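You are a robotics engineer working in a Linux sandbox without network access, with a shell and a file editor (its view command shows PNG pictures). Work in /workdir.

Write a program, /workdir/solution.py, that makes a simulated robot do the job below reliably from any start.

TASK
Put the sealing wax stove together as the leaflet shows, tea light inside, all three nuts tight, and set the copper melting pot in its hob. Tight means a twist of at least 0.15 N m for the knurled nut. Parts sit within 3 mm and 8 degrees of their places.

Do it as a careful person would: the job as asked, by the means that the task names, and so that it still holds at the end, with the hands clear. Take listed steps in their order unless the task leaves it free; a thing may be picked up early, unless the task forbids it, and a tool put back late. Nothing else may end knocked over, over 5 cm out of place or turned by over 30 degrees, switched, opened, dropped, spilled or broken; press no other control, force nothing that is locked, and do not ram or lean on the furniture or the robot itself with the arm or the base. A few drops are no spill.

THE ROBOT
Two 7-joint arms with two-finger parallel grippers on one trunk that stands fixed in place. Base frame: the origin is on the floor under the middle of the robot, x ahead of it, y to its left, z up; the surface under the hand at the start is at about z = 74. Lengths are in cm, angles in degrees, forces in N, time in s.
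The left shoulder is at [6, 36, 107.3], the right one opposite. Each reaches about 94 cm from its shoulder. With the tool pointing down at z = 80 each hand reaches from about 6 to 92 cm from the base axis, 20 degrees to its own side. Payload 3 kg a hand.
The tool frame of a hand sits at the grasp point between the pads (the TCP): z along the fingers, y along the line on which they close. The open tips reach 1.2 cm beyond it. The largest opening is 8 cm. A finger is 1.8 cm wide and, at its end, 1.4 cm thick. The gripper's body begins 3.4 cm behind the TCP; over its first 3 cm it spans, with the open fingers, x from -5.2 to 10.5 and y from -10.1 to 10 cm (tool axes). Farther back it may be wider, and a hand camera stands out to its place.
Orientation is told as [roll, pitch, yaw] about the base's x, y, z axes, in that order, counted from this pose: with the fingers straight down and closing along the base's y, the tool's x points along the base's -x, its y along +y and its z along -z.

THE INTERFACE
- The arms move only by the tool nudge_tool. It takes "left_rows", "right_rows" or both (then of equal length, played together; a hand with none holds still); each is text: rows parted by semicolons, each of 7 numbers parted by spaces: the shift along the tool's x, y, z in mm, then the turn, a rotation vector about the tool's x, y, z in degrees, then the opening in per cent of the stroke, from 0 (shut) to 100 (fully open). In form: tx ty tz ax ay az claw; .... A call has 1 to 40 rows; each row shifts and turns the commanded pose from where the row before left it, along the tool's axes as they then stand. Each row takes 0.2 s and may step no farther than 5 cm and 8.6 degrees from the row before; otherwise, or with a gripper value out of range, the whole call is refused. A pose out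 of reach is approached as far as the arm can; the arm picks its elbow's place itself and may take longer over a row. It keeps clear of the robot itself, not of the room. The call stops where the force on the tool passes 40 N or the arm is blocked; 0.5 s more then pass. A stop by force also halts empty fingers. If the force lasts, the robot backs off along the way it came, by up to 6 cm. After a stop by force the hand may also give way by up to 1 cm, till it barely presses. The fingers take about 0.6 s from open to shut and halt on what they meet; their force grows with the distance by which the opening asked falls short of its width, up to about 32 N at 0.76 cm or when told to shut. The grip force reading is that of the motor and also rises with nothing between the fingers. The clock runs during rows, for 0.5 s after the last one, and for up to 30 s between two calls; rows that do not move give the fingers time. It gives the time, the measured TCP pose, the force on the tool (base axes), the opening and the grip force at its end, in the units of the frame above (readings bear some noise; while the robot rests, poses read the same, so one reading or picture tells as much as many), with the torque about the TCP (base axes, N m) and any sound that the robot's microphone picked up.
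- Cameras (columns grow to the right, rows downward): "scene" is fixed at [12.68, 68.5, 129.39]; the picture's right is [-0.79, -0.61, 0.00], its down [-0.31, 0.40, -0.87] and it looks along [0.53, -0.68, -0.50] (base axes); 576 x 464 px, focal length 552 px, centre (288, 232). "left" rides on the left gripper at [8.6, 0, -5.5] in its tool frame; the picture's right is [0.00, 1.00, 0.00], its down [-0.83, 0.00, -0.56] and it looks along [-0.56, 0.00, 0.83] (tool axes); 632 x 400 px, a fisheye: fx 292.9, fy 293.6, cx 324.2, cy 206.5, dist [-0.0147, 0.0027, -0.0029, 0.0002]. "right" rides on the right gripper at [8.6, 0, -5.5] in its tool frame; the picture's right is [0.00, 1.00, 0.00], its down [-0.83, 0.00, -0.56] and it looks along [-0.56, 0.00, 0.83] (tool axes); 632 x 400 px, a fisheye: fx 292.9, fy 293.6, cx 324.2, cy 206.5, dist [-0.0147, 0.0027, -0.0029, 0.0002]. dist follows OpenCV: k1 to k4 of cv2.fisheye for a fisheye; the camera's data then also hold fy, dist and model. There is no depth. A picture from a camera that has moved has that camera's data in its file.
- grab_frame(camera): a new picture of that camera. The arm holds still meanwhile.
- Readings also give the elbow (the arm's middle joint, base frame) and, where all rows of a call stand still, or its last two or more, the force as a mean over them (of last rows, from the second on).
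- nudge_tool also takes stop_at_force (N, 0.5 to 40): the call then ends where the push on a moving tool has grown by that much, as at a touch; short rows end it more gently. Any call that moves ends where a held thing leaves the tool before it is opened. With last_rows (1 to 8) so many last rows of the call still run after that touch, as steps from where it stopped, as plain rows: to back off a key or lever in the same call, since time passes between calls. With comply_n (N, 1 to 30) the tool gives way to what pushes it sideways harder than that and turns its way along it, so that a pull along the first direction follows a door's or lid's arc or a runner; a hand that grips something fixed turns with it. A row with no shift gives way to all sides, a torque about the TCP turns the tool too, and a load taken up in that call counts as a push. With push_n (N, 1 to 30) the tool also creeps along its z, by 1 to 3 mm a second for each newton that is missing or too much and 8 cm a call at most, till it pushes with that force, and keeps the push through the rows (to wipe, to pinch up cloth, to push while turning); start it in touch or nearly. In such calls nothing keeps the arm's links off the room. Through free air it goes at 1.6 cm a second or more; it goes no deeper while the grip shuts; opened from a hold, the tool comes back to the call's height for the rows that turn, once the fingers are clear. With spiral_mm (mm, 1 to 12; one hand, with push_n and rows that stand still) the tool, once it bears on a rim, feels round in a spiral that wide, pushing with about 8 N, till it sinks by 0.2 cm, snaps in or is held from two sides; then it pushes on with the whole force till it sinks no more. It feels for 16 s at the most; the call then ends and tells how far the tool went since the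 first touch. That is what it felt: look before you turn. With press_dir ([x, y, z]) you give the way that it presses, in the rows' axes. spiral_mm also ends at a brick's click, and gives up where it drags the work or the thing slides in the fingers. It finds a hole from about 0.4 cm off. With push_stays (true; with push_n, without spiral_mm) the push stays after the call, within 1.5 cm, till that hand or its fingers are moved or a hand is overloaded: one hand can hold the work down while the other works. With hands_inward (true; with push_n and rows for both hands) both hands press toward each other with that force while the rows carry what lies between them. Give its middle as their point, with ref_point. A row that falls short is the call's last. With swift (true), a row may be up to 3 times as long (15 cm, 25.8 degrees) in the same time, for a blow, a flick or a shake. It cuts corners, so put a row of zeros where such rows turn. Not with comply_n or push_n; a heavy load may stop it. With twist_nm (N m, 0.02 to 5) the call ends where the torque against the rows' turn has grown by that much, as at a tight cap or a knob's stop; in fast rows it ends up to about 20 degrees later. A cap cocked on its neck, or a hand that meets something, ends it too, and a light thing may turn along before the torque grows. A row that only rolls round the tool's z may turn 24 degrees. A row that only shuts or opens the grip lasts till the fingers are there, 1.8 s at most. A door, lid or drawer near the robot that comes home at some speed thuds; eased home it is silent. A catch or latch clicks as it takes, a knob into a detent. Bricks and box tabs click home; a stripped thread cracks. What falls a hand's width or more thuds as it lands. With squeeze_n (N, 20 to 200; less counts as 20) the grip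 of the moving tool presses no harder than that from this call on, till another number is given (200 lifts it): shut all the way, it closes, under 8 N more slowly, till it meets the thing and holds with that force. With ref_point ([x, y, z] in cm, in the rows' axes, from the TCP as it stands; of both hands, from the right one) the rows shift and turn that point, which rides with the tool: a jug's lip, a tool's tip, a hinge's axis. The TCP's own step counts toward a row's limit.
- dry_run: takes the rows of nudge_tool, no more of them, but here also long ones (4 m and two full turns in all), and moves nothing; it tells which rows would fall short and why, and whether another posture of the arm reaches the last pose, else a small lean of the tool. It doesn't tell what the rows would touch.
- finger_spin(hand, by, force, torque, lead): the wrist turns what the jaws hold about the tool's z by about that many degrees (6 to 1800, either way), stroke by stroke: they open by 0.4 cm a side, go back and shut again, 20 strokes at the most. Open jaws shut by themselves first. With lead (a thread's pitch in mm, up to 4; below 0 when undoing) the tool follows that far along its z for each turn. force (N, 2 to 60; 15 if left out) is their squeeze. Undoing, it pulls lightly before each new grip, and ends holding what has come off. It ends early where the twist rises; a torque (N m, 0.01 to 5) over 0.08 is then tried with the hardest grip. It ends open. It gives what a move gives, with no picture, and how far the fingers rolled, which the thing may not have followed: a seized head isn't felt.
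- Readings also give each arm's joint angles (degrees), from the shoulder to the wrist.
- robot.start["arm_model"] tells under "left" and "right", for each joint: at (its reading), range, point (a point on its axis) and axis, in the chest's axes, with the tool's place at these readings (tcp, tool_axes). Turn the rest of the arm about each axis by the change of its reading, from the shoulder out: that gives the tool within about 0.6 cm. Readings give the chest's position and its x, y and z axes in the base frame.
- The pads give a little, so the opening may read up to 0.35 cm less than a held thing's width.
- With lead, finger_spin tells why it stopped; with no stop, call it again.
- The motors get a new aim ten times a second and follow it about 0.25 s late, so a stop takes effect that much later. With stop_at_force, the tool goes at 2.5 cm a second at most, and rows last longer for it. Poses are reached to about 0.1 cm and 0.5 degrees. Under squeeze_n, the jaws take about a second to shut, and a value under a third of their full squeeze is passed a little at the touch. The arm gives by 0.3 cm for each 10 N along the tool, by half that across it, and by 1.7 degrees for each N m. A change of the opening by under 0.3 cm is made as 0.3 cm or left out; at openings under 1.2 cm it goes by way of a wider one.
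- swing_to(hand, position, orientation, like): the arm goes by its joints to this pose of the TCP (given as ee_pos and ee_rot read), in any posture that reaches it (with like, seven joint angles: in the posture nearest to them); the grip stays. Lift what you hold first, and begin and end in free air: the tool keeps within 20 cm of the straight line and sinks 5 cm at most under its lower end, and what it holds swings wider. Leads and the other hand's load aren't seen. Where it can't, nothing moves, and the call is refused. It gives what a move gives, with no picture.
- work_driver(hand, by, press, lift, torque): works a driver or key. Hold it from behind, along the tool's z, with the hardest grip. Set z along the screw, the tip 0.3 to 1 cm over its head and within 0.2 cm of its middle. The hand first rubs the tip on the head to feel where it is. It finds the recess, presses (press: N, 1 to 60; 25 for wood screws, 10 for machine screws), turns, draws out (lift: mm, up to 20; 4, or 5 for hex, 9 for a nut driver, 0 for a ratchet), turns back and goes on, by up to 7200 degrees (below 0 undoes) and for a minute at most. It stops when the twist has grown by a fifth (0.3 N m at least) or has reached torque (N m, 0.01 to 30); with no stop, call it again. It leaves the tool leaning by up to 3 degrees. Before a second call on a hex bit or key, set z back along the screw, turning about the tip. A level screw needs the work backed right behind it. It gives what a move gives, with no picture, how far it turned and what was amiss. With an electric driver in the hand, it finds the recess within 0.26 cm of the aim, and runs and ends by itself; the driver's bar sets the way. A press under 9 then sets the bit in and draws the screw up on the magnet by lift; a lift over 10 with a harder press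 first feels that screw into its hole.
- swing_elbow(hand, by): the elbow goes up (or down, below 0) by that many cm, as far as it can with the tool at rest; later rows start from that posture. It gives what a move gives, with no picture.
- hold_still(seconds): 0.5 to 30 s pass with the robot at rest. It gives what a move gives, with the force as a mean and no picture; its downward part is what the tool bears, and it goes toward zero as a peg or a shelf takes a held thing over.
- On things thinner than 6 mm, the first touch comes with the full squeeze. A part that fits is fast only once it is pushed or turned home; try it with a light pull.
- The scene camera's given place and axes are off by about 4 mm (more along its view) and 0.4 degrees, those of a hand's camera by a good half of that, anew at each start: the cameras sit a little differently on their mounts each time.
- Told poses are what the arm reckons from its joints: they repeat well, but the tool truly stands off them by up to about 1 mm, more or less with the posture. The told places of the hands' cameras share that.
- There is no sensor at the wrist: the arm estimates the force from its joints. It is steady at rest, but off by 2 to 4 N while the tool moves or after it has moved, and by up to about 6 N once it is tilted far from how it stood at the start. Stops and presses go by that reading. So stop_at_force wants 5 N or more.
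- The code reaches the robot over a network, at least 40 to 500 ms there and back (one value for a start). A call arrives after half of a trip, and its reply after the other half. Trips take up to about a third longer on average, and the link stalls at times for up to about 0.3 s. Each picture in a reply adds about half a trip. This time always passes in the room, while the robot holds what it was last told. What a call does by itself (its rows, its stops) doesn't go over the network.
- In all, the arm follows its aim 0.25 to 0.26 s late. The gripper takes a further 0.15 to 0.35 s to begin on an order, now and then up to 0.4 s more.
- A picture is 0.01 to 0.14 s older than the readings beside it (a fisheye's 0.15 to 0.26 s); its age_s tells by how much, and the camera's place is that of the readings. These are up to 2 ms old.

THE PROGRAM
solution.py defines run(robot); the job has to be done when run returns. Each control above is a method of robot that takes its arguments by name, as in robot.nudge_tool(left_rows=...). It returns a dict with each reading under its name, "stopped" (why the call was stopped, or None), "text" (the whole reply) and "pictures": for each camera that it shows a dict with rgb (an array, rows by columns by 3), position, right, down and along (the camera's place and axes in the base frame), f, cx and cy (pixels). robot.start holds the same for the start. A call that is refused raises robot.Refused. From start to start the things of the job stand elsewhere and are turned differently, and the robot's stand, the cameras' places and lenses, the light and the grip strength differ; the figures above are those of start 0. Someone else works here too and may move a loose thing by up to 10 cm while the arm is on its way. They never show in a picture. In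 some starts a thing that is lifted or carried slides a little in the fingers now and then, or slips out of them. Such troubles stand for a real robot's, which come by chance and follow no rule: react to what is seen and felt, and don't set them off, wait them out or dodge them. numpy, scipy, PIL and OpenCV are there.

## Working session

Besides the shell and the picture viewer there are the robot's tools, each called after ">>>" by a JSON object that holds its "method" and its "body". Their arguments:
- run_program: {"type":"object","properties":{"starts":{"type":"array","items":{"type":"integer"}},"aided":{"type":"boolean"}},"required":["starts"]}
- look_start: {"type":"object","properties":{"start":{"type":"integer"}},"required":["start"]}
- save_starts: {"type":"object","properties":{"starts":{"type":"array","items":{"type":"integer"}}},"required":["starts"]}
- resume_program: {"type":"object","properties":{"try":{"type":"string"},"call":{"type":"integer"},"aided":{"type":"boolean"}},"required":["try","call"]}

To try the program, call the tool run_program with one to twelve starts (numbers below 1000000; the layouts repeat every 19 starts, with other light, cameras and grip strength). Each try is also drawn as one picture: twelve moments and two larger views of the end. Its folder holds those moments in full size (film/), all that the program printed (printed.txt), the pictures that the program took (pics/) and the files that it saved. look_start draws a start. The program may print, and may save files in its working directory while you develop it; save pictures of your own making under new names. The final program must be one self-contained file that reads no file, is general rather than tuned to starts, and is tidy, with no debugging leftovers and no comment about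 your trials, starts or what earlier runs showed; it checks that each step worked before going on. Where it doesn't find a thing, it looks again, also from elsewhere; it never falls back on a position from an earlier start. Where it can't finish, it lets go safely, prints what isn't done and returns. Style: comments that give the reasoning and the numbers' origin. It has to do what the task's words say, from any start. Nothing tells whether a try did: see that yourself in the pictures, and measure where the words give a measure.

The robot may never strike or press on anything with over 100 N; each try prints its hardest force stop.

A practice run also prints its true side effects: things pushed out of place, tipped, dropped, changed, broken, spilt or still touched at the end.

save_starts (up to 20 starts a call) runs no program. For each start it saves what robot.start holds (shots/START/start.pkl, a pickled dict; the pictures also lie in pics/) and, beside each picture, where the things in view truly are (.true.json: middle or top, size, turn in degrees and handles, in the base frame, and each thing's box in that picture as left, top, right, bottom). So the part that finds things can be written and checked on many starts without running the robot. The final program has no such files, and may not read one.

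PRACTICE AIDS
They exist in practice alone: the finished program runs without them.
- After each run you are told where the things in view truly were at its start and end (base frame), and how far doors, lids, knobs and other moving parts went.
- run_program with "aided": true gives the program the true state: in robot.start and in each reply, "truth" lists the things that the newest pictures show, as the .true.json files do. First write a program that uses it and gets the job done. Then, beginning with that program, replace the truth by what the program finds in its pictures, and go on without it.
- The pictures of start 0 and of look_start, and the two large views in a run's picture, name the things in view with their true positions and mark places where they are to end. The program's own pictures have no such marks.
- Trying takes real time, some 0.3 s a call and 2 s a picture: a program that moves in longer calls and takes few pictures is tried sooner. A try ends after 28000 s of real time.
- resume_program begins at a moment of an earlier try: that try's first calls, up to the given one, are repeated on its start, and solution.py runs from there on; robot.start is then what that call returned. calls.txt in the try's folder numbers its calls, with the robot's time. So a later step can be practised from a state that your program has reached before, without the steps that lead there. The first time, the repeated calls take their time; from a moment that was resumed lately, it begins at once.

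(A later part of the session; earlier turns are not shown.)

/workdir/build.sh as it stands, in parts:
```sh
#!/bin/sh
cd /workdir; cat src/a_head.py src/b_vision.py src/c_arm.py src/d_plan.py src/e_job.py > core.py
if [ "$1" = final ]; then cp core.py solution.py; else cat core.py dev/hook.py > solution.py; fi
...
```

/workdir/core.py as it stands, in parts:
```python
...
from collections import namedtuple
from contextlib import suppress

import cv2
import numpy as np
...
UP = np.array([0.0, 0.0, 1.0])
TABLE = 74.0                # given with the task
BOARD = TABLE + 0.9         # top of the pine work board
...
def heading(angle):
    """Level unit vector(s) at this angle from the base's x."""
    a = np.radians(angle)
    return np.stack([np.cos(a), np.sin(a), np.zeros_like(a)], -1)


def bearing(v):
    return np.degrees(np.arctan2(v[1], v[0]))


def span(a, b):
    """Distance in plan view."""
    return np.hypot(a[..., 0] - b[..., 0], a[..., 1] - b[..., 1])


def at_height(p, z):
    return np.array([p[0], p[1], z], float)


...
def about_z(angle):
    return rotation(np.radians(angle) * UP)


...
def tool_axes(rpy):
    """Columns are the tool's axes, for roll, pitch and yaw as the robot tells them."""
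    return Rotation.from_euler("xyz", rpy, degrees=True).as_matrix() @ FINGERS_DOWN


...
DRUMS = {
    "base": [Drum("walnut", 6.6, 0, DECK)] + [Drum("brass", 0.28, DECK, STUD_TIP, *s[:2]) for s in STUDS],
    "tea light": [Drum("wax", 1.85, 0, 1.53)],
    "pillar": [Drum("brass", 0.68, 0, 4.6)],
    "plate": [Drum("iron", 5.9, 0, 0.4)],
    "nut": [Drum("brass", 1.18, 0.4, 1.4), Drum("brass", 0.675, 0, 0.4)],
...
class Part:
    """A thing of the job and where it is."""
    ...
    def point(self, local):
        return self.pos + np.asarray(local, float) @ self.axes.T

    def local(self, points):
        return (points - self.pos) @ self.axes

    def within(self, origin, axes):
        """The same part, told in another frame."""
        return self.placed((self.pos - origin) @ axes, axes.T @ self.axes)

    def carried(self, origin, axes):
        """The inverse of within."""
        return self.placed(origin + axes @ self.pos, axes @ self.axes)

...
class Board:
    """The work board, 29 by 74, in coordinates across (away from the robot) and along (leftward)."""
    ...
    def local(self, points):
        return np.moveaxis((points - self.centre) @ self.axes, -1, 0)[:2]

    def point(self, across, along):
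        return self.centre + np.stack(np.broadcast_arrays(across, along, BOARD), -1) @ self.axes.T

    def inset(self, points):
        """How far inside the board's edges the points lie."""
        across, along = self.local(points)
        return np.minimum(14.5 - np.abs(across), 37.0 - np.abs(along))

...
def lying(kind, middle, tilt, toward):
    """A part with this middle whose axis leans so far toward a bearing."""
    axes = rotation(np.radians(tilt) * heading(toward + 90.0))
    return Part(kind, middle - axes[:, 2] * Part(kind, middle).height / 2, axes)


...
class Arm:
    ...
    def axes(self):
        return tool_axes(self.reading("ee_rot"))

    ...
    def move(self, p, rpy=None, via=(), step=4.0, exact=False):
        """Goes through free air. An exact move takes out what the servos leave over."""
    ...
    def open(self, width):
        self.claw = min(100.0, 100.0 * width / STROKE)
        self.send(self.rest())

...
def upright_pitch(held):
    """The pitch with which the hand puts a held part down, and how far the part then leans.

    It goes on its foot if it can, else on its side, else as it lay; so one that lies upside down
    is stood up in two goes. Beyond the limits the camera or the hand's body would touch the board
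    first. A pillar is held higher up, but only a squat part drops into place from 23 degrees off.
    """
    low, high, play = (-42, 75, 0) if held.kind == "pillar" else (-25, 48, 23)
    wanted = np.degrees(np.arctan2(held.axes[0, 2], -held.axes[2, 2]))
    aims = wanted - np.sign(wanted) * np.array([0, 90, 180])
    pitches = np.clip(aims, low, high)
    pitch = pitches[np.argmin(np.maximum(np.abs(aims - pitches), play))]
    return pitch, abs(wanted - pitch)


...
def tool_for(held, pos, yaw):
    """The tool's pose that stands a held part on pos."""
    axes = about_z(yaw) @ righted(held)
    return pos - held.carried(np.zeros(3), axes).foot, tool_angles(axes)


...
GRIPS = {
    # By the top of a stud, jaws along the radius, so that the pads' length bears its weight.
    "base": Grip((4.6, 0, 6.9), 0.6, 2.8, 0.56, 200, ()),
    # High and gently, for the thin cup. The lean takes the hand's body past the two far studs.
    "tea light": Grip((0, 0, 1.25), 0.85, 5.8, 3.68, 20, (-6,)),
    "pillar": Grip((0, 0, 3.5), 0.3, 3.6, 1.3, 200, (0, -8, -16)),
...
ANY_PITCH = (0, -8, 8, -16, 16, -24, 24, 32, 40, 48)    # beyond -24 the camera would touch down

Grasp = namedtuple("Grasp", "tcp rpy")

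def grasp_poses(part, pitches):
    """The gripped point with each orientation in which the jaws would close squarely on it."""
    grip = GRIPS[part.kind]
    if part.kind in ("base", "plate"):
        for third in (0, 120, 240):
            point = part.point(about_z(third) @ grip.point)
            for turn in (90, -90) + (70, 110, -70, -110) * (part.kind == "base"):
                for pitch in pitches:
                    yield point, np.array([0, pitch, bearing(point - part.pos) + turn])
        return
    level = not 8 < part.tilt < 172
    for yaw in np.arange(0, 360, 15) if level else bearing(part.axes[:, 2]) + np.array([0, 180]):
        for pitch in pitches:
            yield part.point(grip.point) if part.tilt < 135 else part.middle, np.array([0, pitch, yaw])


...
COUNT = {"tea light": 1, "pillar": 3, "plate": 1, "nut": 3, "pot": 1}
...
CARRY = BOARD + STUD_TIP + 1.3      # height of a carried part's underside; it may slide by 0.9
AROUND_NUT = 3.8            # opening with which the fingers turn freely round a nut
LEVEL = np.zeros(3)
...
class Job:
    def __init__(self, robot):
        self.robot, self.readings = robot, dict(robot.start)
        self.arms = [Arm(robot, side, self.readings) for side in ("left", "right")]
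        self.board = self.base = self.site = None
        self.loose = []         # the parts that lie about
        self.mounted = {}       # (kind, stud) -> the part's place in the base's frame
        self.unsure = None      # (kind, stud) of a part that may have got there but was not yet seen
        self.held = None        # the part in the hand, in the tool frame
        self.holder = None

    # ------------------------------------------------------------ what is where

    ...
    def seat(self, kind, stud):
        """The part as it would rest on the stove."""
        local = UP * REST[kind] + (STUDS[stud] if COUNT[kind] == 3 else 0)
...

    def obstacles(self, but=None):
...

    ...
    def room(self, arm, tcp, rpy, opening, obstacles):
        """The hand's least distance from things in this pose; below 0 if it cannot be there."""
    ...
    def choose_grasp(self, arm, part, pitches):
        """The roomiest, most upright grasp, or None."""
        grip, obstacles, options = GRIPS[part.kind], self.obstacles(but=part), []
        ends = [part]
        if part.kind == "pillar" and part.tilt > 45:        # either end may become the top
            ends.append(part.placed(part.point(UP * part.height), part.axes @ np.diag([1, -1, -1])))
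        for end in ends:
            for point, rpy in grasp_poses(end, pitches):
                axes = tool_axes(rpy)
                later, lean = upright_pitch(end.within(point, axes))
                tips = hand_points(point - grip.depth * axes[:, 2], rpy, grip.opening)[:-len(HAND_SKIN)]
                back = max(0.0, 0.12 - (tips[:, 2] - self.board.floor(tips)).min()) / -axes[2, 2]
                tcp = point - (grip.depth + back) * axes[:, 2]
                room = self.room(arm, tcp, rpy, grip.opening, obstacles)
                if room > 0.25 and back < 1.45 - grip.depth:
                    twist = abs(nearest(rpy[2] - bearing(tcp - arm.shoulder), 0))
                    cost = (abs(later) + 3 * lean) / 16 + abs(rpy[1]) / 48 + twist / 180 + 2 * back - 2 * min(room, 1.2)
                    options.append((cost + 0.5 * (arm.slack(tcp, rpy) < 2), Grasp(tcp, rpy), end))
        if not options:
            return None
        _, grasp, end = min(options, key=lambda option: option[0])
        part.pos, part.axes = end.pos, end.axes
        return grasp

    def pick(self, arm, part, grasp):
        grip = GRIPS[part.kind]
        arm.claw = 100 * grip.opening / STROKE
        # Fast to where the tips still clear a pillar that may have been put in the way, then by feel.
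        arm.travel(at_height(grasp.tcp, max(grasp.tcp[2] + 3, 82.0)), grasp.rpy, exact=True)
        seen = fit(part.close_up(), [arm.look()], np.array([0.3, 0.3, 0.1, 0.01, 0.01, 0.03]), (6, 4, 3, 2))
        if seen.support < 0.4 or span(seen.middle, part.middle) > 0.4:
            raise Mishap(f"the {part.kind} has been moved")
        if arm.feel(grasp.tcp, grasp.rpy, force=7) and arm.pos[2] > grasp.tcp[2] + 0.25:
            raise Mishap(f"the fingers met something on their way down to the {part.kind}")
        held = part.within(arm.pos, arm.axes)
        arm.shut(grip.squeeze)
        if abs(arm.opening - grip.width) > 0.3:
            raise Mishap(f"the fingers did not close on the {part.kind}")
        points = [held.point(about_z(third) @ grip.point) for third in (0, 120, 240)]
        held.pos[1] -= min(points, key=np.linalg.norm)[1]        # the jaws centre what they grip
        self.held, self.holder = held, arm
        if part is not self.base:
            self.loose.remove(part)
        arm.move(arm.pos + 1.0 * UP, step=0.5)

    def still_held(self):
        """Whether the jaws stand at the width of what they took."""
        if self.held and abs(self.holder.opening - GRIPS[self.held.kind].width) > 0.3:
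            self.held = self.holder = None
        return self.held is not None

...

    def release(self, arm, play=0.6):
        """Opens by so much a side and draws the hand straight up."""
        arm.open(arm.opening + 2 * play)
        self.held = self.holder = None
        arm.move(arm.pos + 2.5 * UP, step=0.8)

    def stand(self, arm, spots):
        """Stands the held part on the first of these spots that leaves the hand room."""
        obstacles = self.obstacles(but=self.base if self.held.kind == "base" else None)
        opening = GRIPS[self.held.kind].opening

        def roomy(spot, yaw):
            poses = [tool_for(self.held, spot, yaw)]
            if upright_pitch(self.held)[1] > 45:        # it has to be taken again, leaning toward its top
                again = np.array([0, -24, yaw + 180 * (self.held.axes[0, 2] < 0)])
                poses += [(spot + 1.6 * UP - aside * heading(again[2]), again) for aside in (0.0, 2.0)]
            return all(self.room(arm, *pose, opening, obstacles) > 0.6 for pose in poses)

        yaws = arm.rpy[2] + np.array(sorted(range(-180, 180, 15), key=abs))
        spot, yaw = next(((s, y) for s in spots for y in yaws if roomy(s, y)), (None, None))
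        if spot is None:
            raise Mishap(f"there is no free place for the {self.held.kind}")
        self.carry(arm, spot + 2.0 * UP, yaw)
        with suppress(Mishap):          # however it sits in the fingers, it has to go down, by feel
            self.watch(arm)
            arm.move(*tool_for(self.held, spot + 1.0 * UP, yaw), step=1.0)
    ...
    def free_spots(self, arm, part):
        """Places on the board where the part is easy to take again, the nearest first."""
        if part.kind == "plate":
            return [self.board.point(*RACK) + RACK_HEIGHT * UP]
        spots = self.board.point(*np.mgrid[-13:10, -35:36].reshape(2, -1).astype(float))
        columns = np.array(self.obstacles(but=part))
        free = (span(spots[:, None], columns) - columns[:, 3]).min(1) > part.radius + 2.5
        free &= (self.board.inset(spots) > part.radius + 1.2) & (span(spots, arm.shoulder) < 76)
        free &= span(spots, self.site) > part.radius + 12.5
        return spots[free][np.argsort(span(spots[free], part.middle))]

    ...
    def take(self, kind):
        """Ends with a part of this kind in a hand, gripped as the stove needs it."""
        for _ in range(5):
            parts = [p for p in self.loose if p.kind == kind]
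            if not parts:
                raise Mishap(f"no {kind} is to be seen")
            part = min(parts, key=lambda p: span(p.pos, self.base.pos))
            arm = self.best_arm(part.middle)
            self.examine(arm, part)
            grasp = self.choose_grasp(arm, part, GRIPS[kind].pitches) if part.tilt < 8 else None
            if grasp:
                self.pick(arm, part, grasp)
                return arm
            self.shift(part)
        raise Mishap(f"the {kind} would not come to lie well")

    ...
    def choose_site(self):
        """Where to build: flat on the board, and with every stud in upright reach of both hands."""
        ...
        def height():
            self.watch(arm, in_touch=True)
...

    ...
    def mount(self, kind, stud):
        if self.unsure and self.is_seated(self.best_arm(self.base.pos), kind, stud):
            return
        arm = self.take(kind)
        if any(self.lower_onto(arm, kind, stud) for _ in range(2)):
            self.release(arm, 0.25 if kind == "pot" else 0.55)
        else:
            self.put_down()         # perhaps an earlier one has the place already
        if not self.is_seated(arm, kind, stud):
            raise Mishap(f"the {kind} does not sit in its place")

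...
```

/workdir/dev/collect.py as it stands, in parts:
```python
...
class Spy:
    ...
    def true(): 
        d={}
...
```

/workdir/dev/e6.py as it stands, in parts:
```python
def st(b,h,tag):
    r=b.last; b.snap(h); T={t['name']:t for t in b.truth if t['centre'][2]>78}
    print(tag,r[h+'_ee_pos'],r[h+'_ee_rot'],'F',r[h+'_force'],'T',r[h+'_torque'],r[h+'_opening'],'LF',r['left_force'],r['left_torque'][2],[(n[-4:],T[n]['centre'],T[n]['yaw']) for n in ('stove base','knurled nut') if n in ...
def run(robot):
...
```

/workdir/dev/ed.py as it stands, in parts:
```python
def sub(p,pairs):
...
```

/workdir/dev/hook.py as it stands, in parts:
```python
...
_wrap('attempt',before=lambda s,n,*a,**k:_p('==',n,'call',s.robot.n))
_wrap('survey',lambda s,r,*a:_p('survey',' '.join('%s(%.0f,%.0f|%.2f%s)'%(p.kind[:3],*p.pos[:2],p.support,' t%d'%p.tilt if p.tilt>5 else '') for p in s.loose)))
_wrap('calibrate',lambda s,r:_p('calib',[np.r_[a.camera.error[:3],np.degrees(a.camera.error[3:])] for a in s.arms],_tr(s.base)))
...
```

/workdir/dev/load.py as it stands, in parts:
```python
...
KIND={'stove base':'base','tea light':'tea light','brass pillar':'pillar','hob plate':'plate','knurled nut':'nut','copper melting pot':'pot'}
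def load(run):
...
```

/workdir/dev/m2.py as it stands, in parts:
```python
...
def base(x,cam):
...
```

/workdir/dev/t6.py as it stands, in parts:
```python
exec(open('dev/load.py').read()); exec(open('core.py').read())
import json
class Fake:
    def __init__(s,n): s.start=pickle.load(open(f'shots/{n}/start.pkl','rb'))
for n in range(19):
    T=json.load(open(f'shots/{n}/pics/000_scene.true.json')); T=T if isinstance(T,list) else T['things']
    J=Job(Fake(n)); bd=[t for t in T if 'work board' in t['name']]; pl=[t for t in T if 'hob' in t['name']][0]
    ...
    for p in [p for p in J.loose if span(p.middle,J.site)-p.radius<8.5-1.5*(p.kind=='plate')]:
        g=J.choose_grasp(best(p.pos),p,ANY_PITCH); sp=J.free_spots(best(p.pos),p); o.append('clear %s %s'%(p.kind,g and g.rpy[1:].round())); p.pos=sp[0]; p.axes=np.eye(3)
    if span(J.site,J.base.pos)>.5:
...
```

```bash
cd /workdir && cat > dev/e42.py <<'E'
import sys; sys.path.insert(0,'dev')
from ed import *
sub('src/d_plan.py',[
('''    """
    low, high, play = (-42''','''    """
    if abs(held.axes[1, 2]) > 0.7:      # held by its ends, it can only be laid down again
        return 0.0, 90.0
    low, high, play = (-42'''),
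('''Grasp = namedtuple("Grasp", "tcp rpy")''','''Grasp = namedtuple("Grasp", "grip tcp rpy")'''),
('''    """The gripped point with each orientation in which the jaws would close squarely on it."""''',
 '''    """Grip, gripped point and orientation for each way in which the jaws would close squarely on the part."""'''),
('''                    yield point, np.array([0, pitch, bearing(point - part.pos) + turn])''',
 '''                    yield grip, point, np.array([0, pitch, bearing(point - part.pos) + turn])'''),
('''            yield part.point(grip.point) if part.tilt < 135 else part.middle, np.array([0, pitch, yaw])
''','''            yield grip, part.point(grip.point) if part.tilt < 135 else part.middle, np.array([0, pitch, yaw])
    if part.kind in ("pillar", "nut") and 70 < part.tilt < 110:
        # By its ends, if need be off its middle: it may lie along the leaflet, the base or the board's edge.
        grip = grip._replace(point=UP * part.height / 2, opening=part.height + 1.8, width=part.height)
        for yaw in bearing(part.axes[:, 2]) + np.array([90, -90]):
            for pitch, aside in product(pitches, (0.0, 0.55, -0.55)):
                yield grip, part.middle + aside * heading(yaw), np.array([0, pitch, yaw])
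''')])
sub('src/a_head.py',[('from contextlib import suppress\n','from contextlib import suppress\nfrom itertools import product\n')])
sub('src/e_job.py',[
('''        self.holder = None

''','''        self.holder = self.grip = None

'''),
('''        grip, obstacles, options = GRIPS[part.kind], self.obstacles(but=part), []
''','''        obstacles, options = self.obstacles(but=part), []
'''),
('''for point, rpy in grasp_poses(end, pitches):''','''for grip, point, rpy in grasp_poses(end, pitches):'''),
('''Grasp(tcp, rpy), end))''','''Grasp(grip, tcp, rpy), end))'''),
('''        grip = GRIPS[part.kind]
        arm.claw''','''        grip = grasp.grip
        arm.claw'''),
('''        self.held, self.holder = held, arm
''','''        self.held, self.holder, self.grip = held, arm, grip
'''),
('''abs(self.holder.opening - GRIPS[self.held.kind].width)''','''abs(self.holder.opening - self.grip.width)'''),
('''        opening = GRIPS[self.held.kind].opening

        def roomy(spot, yaw):
            poses = [tool_for(self.held, spot, yaw)]
            if upright_pitch(self.held)[1] > 45:        # it has to be taken again, leaning toward its top
                again = np.array([0, -24, yaw + 180 * (self.held.axes[0, 2] < 0)])
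                poses += [(spot + 1.6 * UP - aside * heading(again[2]), again) for aside in (0.0, 2.0)]
            return all(self.room(arm, *pose, opening, obstacles) > 0.6 for pose in poses)
''','''
        def roomy(spot, yaw):
            poses = [tool_for(self.held, spot, yaw)]
            if upright_pitch(self.held)[1] > 45:        # it has to be taken again, leaning toward its top
                again = np.array([0, -24, bearing(tool_axes(poses[0][1]) @ -self.held.axes[:, 2])])
                poses += [(spot + 1.6 * UP - aside * heading(again[2]), again) for aside in (0.0, 2.0)]
            return all(self.room(arm, *pose, self.grip.opening, obstacles) > 0.6 for pose in poses)
'''),
('''        free &= (self.board.inset(spots) > part.radius + 1.2) & (span(spots, arm.shoulder) < 76)
''','''        free &= (self.board.inset(spots) > max(part.radius, part.height) + 1.2) & (span(spots, arm.shoulder) < 76)
'''),
('''            part = min(parts, key=lambda p: span(p.pos, self.base.pos))
''','''            part = min(parts, key=lambda p: (p.tilt > 8, span(p.pos, self.base.pos)))
'''),
('''    def release(self, arm, play=0.6):''','''    def draw_inward(self, arm):
        """Takes the held part low down over open board, where it can be lifted to the studs' height.

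        Should it fall from that high near an edge, it might roll off the table or against the leaflet.
        """
        part, columns = self.held.carried(arm.pos, arm.axes), np.array(self.obstacles())
        across, along = np.mgrid[-8:9:2, -32:33:2].reshape(2, -1).astype(float)
        spots = self.board.point(across, along) + LOW_CARRY * UP
        ways = np.linspace(at_height(part.pos, spots[0, 2]), spots, 21)
        gaps = span(ways[:, :, None], columns) - columns[:, 3] - part.radius
        blocked = (gaps[1:, :, columns[:, 2] > BOARD + LOW_CARRY - 0.5] < 0.8).any((0, 2))
        cost = (span(spots, part.pos) + span(spots, self.base.pos)) / 10
        cost -= np.minimum(np.minimum(gaps[-1].min(1), 11 - np.abs(across)), 7)
        for k in [k for k in np.argsort(cost) if not blocked[k]][:25]:
            way = ways[:, k] + arm.pos - part.pos
            if all(self.room(arm, p, arm.rpy, arm.opening, columns) > 0.6 for p in way[2::2]):
                return arm.move(way[-1], via=[(way[0], arm.rpy)], step=1.5)

    def release(self, arm, play=0.6):'''),
('''AROUND_NUT = 3.8 ''','''LOW_CARRY = 2.2             # the same over the board, clear of nuts, pegs and the plate's rack
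AROUND_NUT = 3.8 '''),
('''        arm = self.take(kind)
''','''        arm = self.take(kind)
        if kind != "plate":         # it does not roll
            self.draw_inward(arm)
''')])
E
python dev/e42.py && sed -i 's/g.rpy\[1:\]/g.rpy[1:]/' dev/t6.py && ./build.sh && awk 'length>120{print FILENAME": "FNR}' src/*.py; cat > dev/t47.py <<'E'
import sys
exec(open('dev/load.py').read()); exec(open(sys.argv[1]).read())
import json
class Fake:
    def __init__(s,n): s.start=pickle.load(open(f'shots/{n}/start.pkl','rb'))
def scene(n):
    T=json.load(open(f'shots/{n}/pics/000_scene.true.json')); T=T if isinstance(T,list) else T['things']
    J=Job(Fake(n)); pl=[t for t in T if 'hob' in t['name']][0]
    J.board=Board.__new__(Board); J.board.axes=about_z(pl['yaw']+90); J.board.centre=at_height(pl['centre']-J.board.axes@[-6,18,0],0)
    for t in T:
        k=KIND.get(t['name'])
        if k=='base': J.base=Part(k,at_height(t['centre'],BOARD),about_z(t['yaw']+90))
        elif k: J.loose.append(lying(k,np.array(t['centre']),0,180))
    J.site=J.choose_site(); J.base=Part('base',J.site,J.base.axes)
    J.loose=[p for p in J.loose if span(p.pos,J.site)>8]
    return J
if sys.argv[2]=='lie':
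    rng=np.random.default_rng(0); res={}
    for n in range(19):
        J=scene(n)
        for i in range(14):
            kind=('pillar','nut')[i%2]; u=rng.uniform(-19,14); c=J.board.point(u,rng.uniform(-5,33)*(1 if kind=='pillar' else -1)); r=DRUMS[kind][0].r
            c[2]=(BOARD if u>-14.5 else TABLE)+r; p=lying(kind,c,90,rng.uniform(0,360))
            pc=np.array(p.columns()); ob=np.array(J.obstacles())
            if (span(pc[:,None],ob)-ob[:,3]-r).min()<0 or np.ptp(J.board.inset(pc)>0*1.0 if False else (J.board.inset(pc)>-r).astype(int))>0 and u<-14.5: continue
            g=next((g for a in J.arms for g in [J.choose_grasp(a,p,ANY_PITCH)] if g),None)
            key=(kind,'none' if g is None else 'ends' if abs(tool_axes(g.rpy)[:,1]@p.axes[:,2])>.7 else 'side'); res[key]=res.get(key,0)+1
            if g is None and len(sys.argv)>3: print(n,kind,c,'u %.1f'%u,'dir %d'%bearing(p.axes[:,2]),'gap %.1f'%(span(pc[:,None],ob)-ob[:,3]-r).min(),'span %.0f'%min(span(c,a.shoulder) for a in J.arms))
    print(sorted(res.items()))
else:
    for n in range(19):
        J=scene(n); o=[]
        for k in COUNT:
            for st,p in enumerate(sorted([p for p in J.loose if p.kind==k],key=lambda p:span(p.pos,J.base.pos))):
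                a=min(J.arms,key=lambda a:span(p.pos,a.shoulder)); g=J.choose_grasp(a,p,GRIPS[k].pitches); J.loose.remove(p)
                if g and k!='plate':
                    J.readings.update({a.side+'_ee_pos':g.tcp+UP,a.side+'_ee_rot':g.rpy,a.side+'_opening':g.grip.width}); J.held=p.within(g.tcp,tool_axes(g.rpy)); got=[]
                    a.move=lambda q,**kw:got.append(q); t0=time.time(); J.draw_inward(a)
                    f=lambda q:'%.0f,%.0f'%tuple(J.board.local(q)); o.append('%s %s>%s'%(k[:2],f(p.pos),f(got[0]) if got else 'NONE'))
                J.mounted[k,st]=J.base.local(J.seat(k,st).pos)
        print(n,f(J.site),'|',' '.join(o),'%.1fs'%(time.time()-t0))
E
python dev/t47.py dev/final_052.py lie > /tmp/a.txt & python dev/t47.py core.py lie v > /tmp/b.txt &  python dev/t47.py core.py way; wait; cat /tmp/a.txt /tmp/b.txt
```

```text
1539 core.py
0 1,-1 | te -15,-33>2,-20 pi -8,4>4,12 pi 7,21>4,12 pi -11,36>6,16 nu -2,-11>-0,-16 nu 5,-29>4,-20 nu -9,-31>-4,-28 po -10,-19>-4,-16 0.0s
1 -7,-4 | te -6,-24>-4,-26 pi 5,10>4,8 pi 8,22>4,8 pi 4,24>4,8 nu -6,-17>-4,-18 nu -12,-33>-4,-20 po 6,-23>4,-20 0.0s
2 -8,2 | te -2,-34>-2,-32 pi 8,2>4,8 pi -16,26>6,26 pi -6,36>6,20 nu -7,-21>-4,-16 nu 9,-14>4,-10 nu 7,-27>-4,-28 po 4,-21>0,-14 0.0s
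3 -8,1 | te -6,-31>-4,-28 pi 3,24>4,10 pi -16,26>NONE pi -10,28>6,22 nu -4,-12>-0,-12 nu -6,-18>-4,-16 nu 8,-17>4,-12 po 4,-34>-2,-16 0.0s
4 -8,0 | te 6,-32>4,-26 pi 10,17>4,8 pi -9,32>6,16 pi -3,35>4,10 nu -7,-21>-4,-18 nu 10,-13>4,-10 nu -15,-30>-4,-18 po -6,-35>-4,-20 0.0s
5 2,1 | te 2,-20>4,-14 pi -8,-1>4,-14 pi 6,31>6,24 pi -17,34>6,20 nu -5,-10>0,-14 nu -8,-19>-4,-14 nu 4,-25>4,-20 po 4,-31>4,-30 0.0s
6 -7,0 | te -1,-32>-2,-32 pi 5,-3>4,-8 pi -19,-3>-4,-24 pi 9,16>4,10 nu -3,-15>-2,-14 nu -14,-26>-4,-18 nu -11,-36>-4,-18 po 6,-24>2,-18 0.0s
7 -7,0 | te -14,-17>-4,-20 pi 10,8>4,8 pi -15,25>-8,32 pi 4,28>4,10 nu -3,-10>-2,-14 nu 8,-23>4,-16 nu -3,-32>-4,-24 po 6,-29>4,-24 0.0s
8 -8,0 | te 7,-30>4,-12 pi -16,18>-4,32 pi -10,30>6,20 pi -9,34>6,16 nu 6,6>4,10 nu -7,-17>-4,-16 nu 6,-22>4,-18 po -13,-23>-4,-16 0.0s
9 -8,-9 | te -14,-27>4,-22 pi -10,0>4,-0 pi -19,8>4,-0 pi 8,11>4,0 nu -7,-22>-4,-24 nu 2,8>2,8 nu -10,-33>-4,-26 po -1,-36>-2,-30 0.0s
10 -8,0 | te -4,-28>-4,-18 pi 4,31>6,24 pi -4,34>6,20 pi -11,35>6,16 nu 4,9>4,10 nu -12,-25>-4,-18 nu -1,-35>-4,-18 po -10,-33>-4,-16 0.0s
11 -8,0 | te 7,-17>2,-20 pi 3,12>4,8 pi -17,30>6,22 nu 2,-12>2,-12 nu 6,-28>0,-16 nu -0,-35>0,-32 po -8,-23>-4,-16 0.0s
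12 -8,-2 | te -7,-32>-4,-18 pi 3,18>0,8 pi -2,31>6,18 nu -15,-19>-4,-20 nu 6,10>4,8 nu -15,-27>-4,-20 po 3,-35>-0,-26 0.0s
13 -8,-2 | te -11,-31>-6,-18 pi 8,16>4,8 pi 3,25>4,8 pi -10,31>6,18 nu 3,-11>4,-10 nu 4,-19>2,-16 nu -2,-32>-4,-22 po 5,-32>4,-30 0.0s
14 -7,-4 | te -14,-22>-4,-20 pi -6,9>2,6 pi -2,32>6,18 pi 6,34>2,6 nu 10,9>4,10 nu -12,-35>-4,-20 nu 0,-35>-4,-24 po 3,-30>2,-28 0.0s
15 -7,-8 | te -15,-21>NONE pi -11,2>0,4 pi 3,14>0,4 pi -14,32>6,20 nu 3,-10>0,-20 nu 9,-17>4,-18 nu 8,-27>4,-22 po -8,-26>-4,-24 0.0s
16 -8,0 | te 0,-28>4,-16 pi 7,10>4,10 pi 11,8>4,8 pi -18,26>6,26 nu 6,-7>4,-10 nu -4,-19>-4,-18 nu 2,-34>-2,-20 po 9,-25>4,-18 0.0s
17 -8,-4 | te -12,-29>4,-16 pi -2,6>2,6 pi -18,28>6,24 pi 5,32>4,8 nu -6,-18>-4,-20 nu -11,-34>-4,-22 po 6,-30>0,-20 0.0s
18 -8,0 | te 6,-28>4,-10 pi 11,15>4,8 pi -18,26>6,26 pi -2,34>4,8 nu -16,11>4,22 nu 5,-21>4,-20 nu -13,-26>-4,-26 po -7,-16>-4,-16 0.0sTraceback (most recent call last):
  File "/workdir/dev/t47.py", line 25, in <module>
    if (span(pc[:,None],ob)-ob[:,3]-r).min()<0 or np.ptp(J.board.inset(pc)>0*1.0 if False else (J.board.inset(pc)>-r).astype(int))>0 and u<-14.5: continue
                                                                                                ~~~~~~~~~~~~~^^^^
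  File "<string>", line 435, in inset
  File "<string>", line 428, in local
ValueError: operands could not be broadcast together with shapes (8,4) (3,) 
Traceback (most recent call last):
  File "/workdir/dev/t47.py", line 25, in <module>
    if (span(pc[:,None],ob)-ob[:,3]-r).min()<0 or np.ptp(J.board.inset(pc)>0*1.0 if False else (J.board.inset(pc)>-r).astype(int))>0 and u<-14.5: continue
                                                                                                ~~~~~~~~~~~~~^^^^
  File "<string>", line 434, in inset
  File "<string>", line 427, in local
ValueError: operands could not be broadcast together with shapes (8,4) (3,) 
```

```bash
cd /workdir && python - <<'E'
import sys; sys.path.insert(0,'dev')
from ed import *
sub('src/e_job.py',[('''            part = min(parts, key=lambda p: (p.tilt > 8, span(p.pos, self.base.pos)))
''','''            # The easiest first, which leaves more room for those that lie askew or near an edge.
            part = min(parts, key=lambda p: (p.tilt > 8, abs(self.board.local(p.pos)[0])))
''')])
sub('dev/t47.py',[("np.ptp(J.board.inset(pc)>0*1.0 if False else (J.board.inset(pc)>-r).astype(int))>0 and u<-14.5","(J.board.inset(pc[:,:3])>-r).any() and u<-14.5"),("key=lambda p:span(p.pos,J.base.pos)","key=lambda p:abs(J.board.local(p.pos)[0])")])
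E
./build.sh; python dev/t47.py dev/final_052.py lie > /tmp/a.txt & python dev/t47.py core.py lie v > /tmp/b.txt &  python dev/t47.py core.py way | grep NONE | cut -c1-150; wait; cat /tmp/a.txt /tmp/b.txt
```

```text
1540 core.py
15 -7,-8 | te -15,-21>NONE pi 3,14>0,4 pi -11,2>0,4 pi -14,32>6,20 nu 3,-10>0,-20 nu 8,-27>4,-26 nu 9,-17>4,-18 po -8,-26>-4,-24 0.0s
[(('nut', 'none'), 26), (('nut', 'side'), 77), (('pillar', 'none'), 25), (('pillar', 'side'), 58)]
0 pillar [60.11 12.11 75.58] u -9.1 dir 10 gap 0.0 span 59
1 pillar [87.39 16.02 75.58] u 12.3 dir -87 gap 6.3 span 84
2 nut [85.76  4.63 76.08] u 11.8 dir -97 gap 2.4 span 86
5 pillar [53.06 15.99 74.68] u -15.9 dir 71 gap 2.7 span 51
7 pillar [86.14  6.57 75.58] u 12.1 dir -175 gap 4.1 span 85
9 nut [88.48  1.67 76.08] u 13.7 dir -60 gap 13.4 span 89
16 nut [ 78.39 -29.83  76.08] u 9.4 dir -176 gap 0.2 span 73
18 pillar [81.14  0.37 75.58] u 12.0 dir 155 gap 4.3 span 83
[(('nut', 'ends'), 55), (('nut', 'none'), 3), (('nut', 'side'), 45), (('pillar', 'ends'), 28), (('pillar', 'none'), 5), (('pillar', 'side'), 50)]
```

```bash
cd /workdir && ls && cat build.sh && wc -l src/*.py && cat src/d_plan.py
```

```text
__pycache__
build.sh
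core.py
dev
layouts.txt
pics
runs
shots
solution.py
src
src_v1
src_v2
src_v3
src_v4
src_v5
src_v6
start0
tab.py
#!/bin/sh
cd /workdir; cat src/a_head.py src/b_vision.py src/c_arm.py src/d_plan.py src/e_job.py > core.py
if [ "$1" = final ]; then cp core.py solution.py; else cat core.py dev/hook.py > solution.py; fi
python -m py_compile solution.py; wc -l core.py
   79 src/a_head.py
  441 src/b_vision.py
  204 src/c_arm.py
  120 src/d_plan.py
  696 src/e_job.py
 1540 total

# ---------------------------------------------------------------- keeping the hand clear

# The hand behind its fingers, as boxes in the tool frame: the span given with the task, cut
# down to what the other hand's camera shows of it.
HAND = [np.array(box) for box in (
    ((-2.1, -10.1, -5.0), (2.1, 10.1, -3.4)),       # the body's lower edge
    ((-3.2, -10.4, -11.0), (3.2, 10.4, -5.0)),      # the body
    ((-5.2, -2.0, -8.0), (-3.2, 2.0, -4.7)),        # a block on its far side
    ((3.2, -1.0, -9.0), (6.5, 1.0, -5.7)),          # the camera's stalk
    ((6.5, -2.2, -8.0), (10.7, 2.2, -3.8)),         # the camera
    ((-5.5, -5.5, -25.0), (5.5, 5.5, -11.0)))]      # the wrist


def skin(boxes, spacing):
    """Points spread over the boxes' faces."""
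    points = []
    for low, high in boxes:
        lines = [np.linspace(a, b, int((b - a) / spacing) + 2) for a, b in zip(low, high)]
        grid = np.stack(np.meshgrid(*lines), -1).reshape(-1, 3)
        points.append(grid[((grid == low) | (grid == high)).any(1)])
    return np.vstack(points)


HAND_SKIN = np.vstack([skin(HAND[:-1], 1.0), skin(HAND[-1:], 2.5)])


def hand_points(tcp, rpy, opening):
    return tcp + np.vstack([skin(finger_boxes(opening), 0.6), HAND_SKIN]) @ tool_axes(rpy).T


def gap_to(points, columns):
    """The least distance of the points from the columns. What clears them may come straight down."""
    columns = np.array(columns)
    points = points[points[:, 2] < columns[:, 2].max() + 2, None]
    if not len(points):
        return 2.0
    return min(2.0, np.maximum(span(points, columns) - columns[:, 3], points[..., 2] - columns[:, 2]).min())


def upright_pitch(held):
    """The pitch with which the hand puts a held part down, and how far the part then leans.

    It goes on its foot if it can, else on its side, else as it lay; so one that lies upside down
    is stood up in two goes. Beyond the limits the camera or the hand's body would touch the board
    first. A pillar is held higher up, but only a squat part drops into place from 23 degrees off.
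    """
    if abs(held.axes[1, 2]) > 0.7:      # held by its ends, it can only be laid down again
        return 0.0, 90.0
    low, high, play = (-42, 75, 0) if held.kind == "pillar" else (-25, 48, 23)
    wanted = np.degrees(np.arctan2(held.axes[0, 2], -held.axes[2, 2]))
    aims = wanted - np.sign(wanted) * np.array([0, 90, 180])
    pitches = np.clip(aims, low, high)
    pitch = pitches[np.argmin(np.maximum(np.abs(aims - pitches), play))]
    return pitch, abs(wanted - pitch)


def righted(held):
    """Tool axes, near yaw 0, in which a held part stands as upright as it can."""
    pitch, lean = upright_pitch(held)
    if lean:
        return tool_axes((0, pitch, 0))
    return Rotation.align_vectors([UP], [FINGERS_DOWN @ held.axes[:, 2]])[0].as_matrix() @ FINGERS_DOWN


def tool_for(held, pos, yaw):
    """The tool's pose that stands a held part on pos."""
    axes = about_z(yaw) @ righted(held)
    return pos - held.carried(np.zeros(3), axes).foot, tool_angles(axes)


# How each kind is taken: the point between the pads (in the part's frame) and how far beyond
# the TCP it lies, the opening before and the reading after the grip, the squeeze, and the
# pitches with which it can go straight on to the stove.
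Grip = namedtuple("Grip", "point depth opening width squeeze pitches")
GRIPS = {
    # By the top of a stud, jaws along the radius, so that the pads' length bears its weight.
    "base": Grip((4.6, 0, 6.9), 0.6, 2.8, 0.56, 200, ()),
    # High and gently, for the thin cup. The lean takes the hand's body past the two far studs.
    "tea light": Grip((0, 0, 1.25), 0.85, 5.8, 3.68, 20, (-6,)),
    "pillar": Grip((0, 0, 3.5), 0.3, 3.6, 1.3, 200, (0, -8, -16)),
    # One finger in the middle hole, the other on the rim between two stud holes.
    "plate": Grip(3.66 * heading(60.0) + 0.2 * UP, 0.3, 5.85, 4.35, 200, (0,)),
    "nut": Grip((0, 0, 0.9), 0.55, 4.4, 2.38, 200, (0, -8, -16)),
    # High, so that the fingertips end half a centimetre over the plate.
    "pot": Grip((0, 0, 2.0), 0.5, 6.2, 4.1, 200, (0, -8)),
}
ANY_PITCH = (0, -8, 8, -16, 16, -24, 24, 32, 40, 48)    # beyond -24 the camera would touch down

Grasp = namedtuple("Grasp", "grip tcp rpy")


def grasp_poses(part, pitches):
    """Grip, gripped point and orientation for each way in which the jaws would close squarely on the part."""
    grip = GRIPS[part.kind]
    if part.kind in ("base", "plate"):
        for third in (0, 120, 240):
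            point = part.point(about_z(third) @ grip.point)
            for turn in (90, -90) + (70, 110, -70, -110) * (part.kind == "base"):
                for pitch in pitches:
                    yield grip, point, np.array([0, pitch, bearing(point - part.pos) + turn])
        return
    level = not 8 < part.tilt < 172
    for yaw in np.arange(0, 360, 15) if level else bearing(part.axes[:, 2]) + np.array([0, 180]):
        for pitch in pitches:
            yield grip, part.point(grip.point) if part.tilt < 135 else part.middle, np.array([0, pitch, yaw])
    if part.kind in ("pillar", "nut") and 70 < part.tilt < 110:
        # By its ends, if need be off its middle: it may lie along the leaflet, the base or the board's edge.
        grip = grip._replace(point=UP * part.height / 2, opening=part.height + 1.8, width=part.height)
        for yaw in bearing(part.axes[:, 2]) + np.array([90, -90]):
            for pitch, aside in product(pitches, (0.0, 0.55, -0.55)):
                yield grip, part.middle + aside * heading(yaw), np.array([0, pitch, yaw])


def hand_gaps(points, tcp, yaws):
    """For each yaw, how far the points keep from an upright hand with its TCP here."""
    local = np.einsum("ni,kij->knj", points - tcp, np.array([tool_axes((0, 0, yaw)) for yaw in yaws]))
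    boxes = HAND + finger_boxes(GRIPS["nut"].opening)
    return np.min([np.maximum(low - local, local - high).max(-1).min(-1) for low, high in boxes], 0)
```

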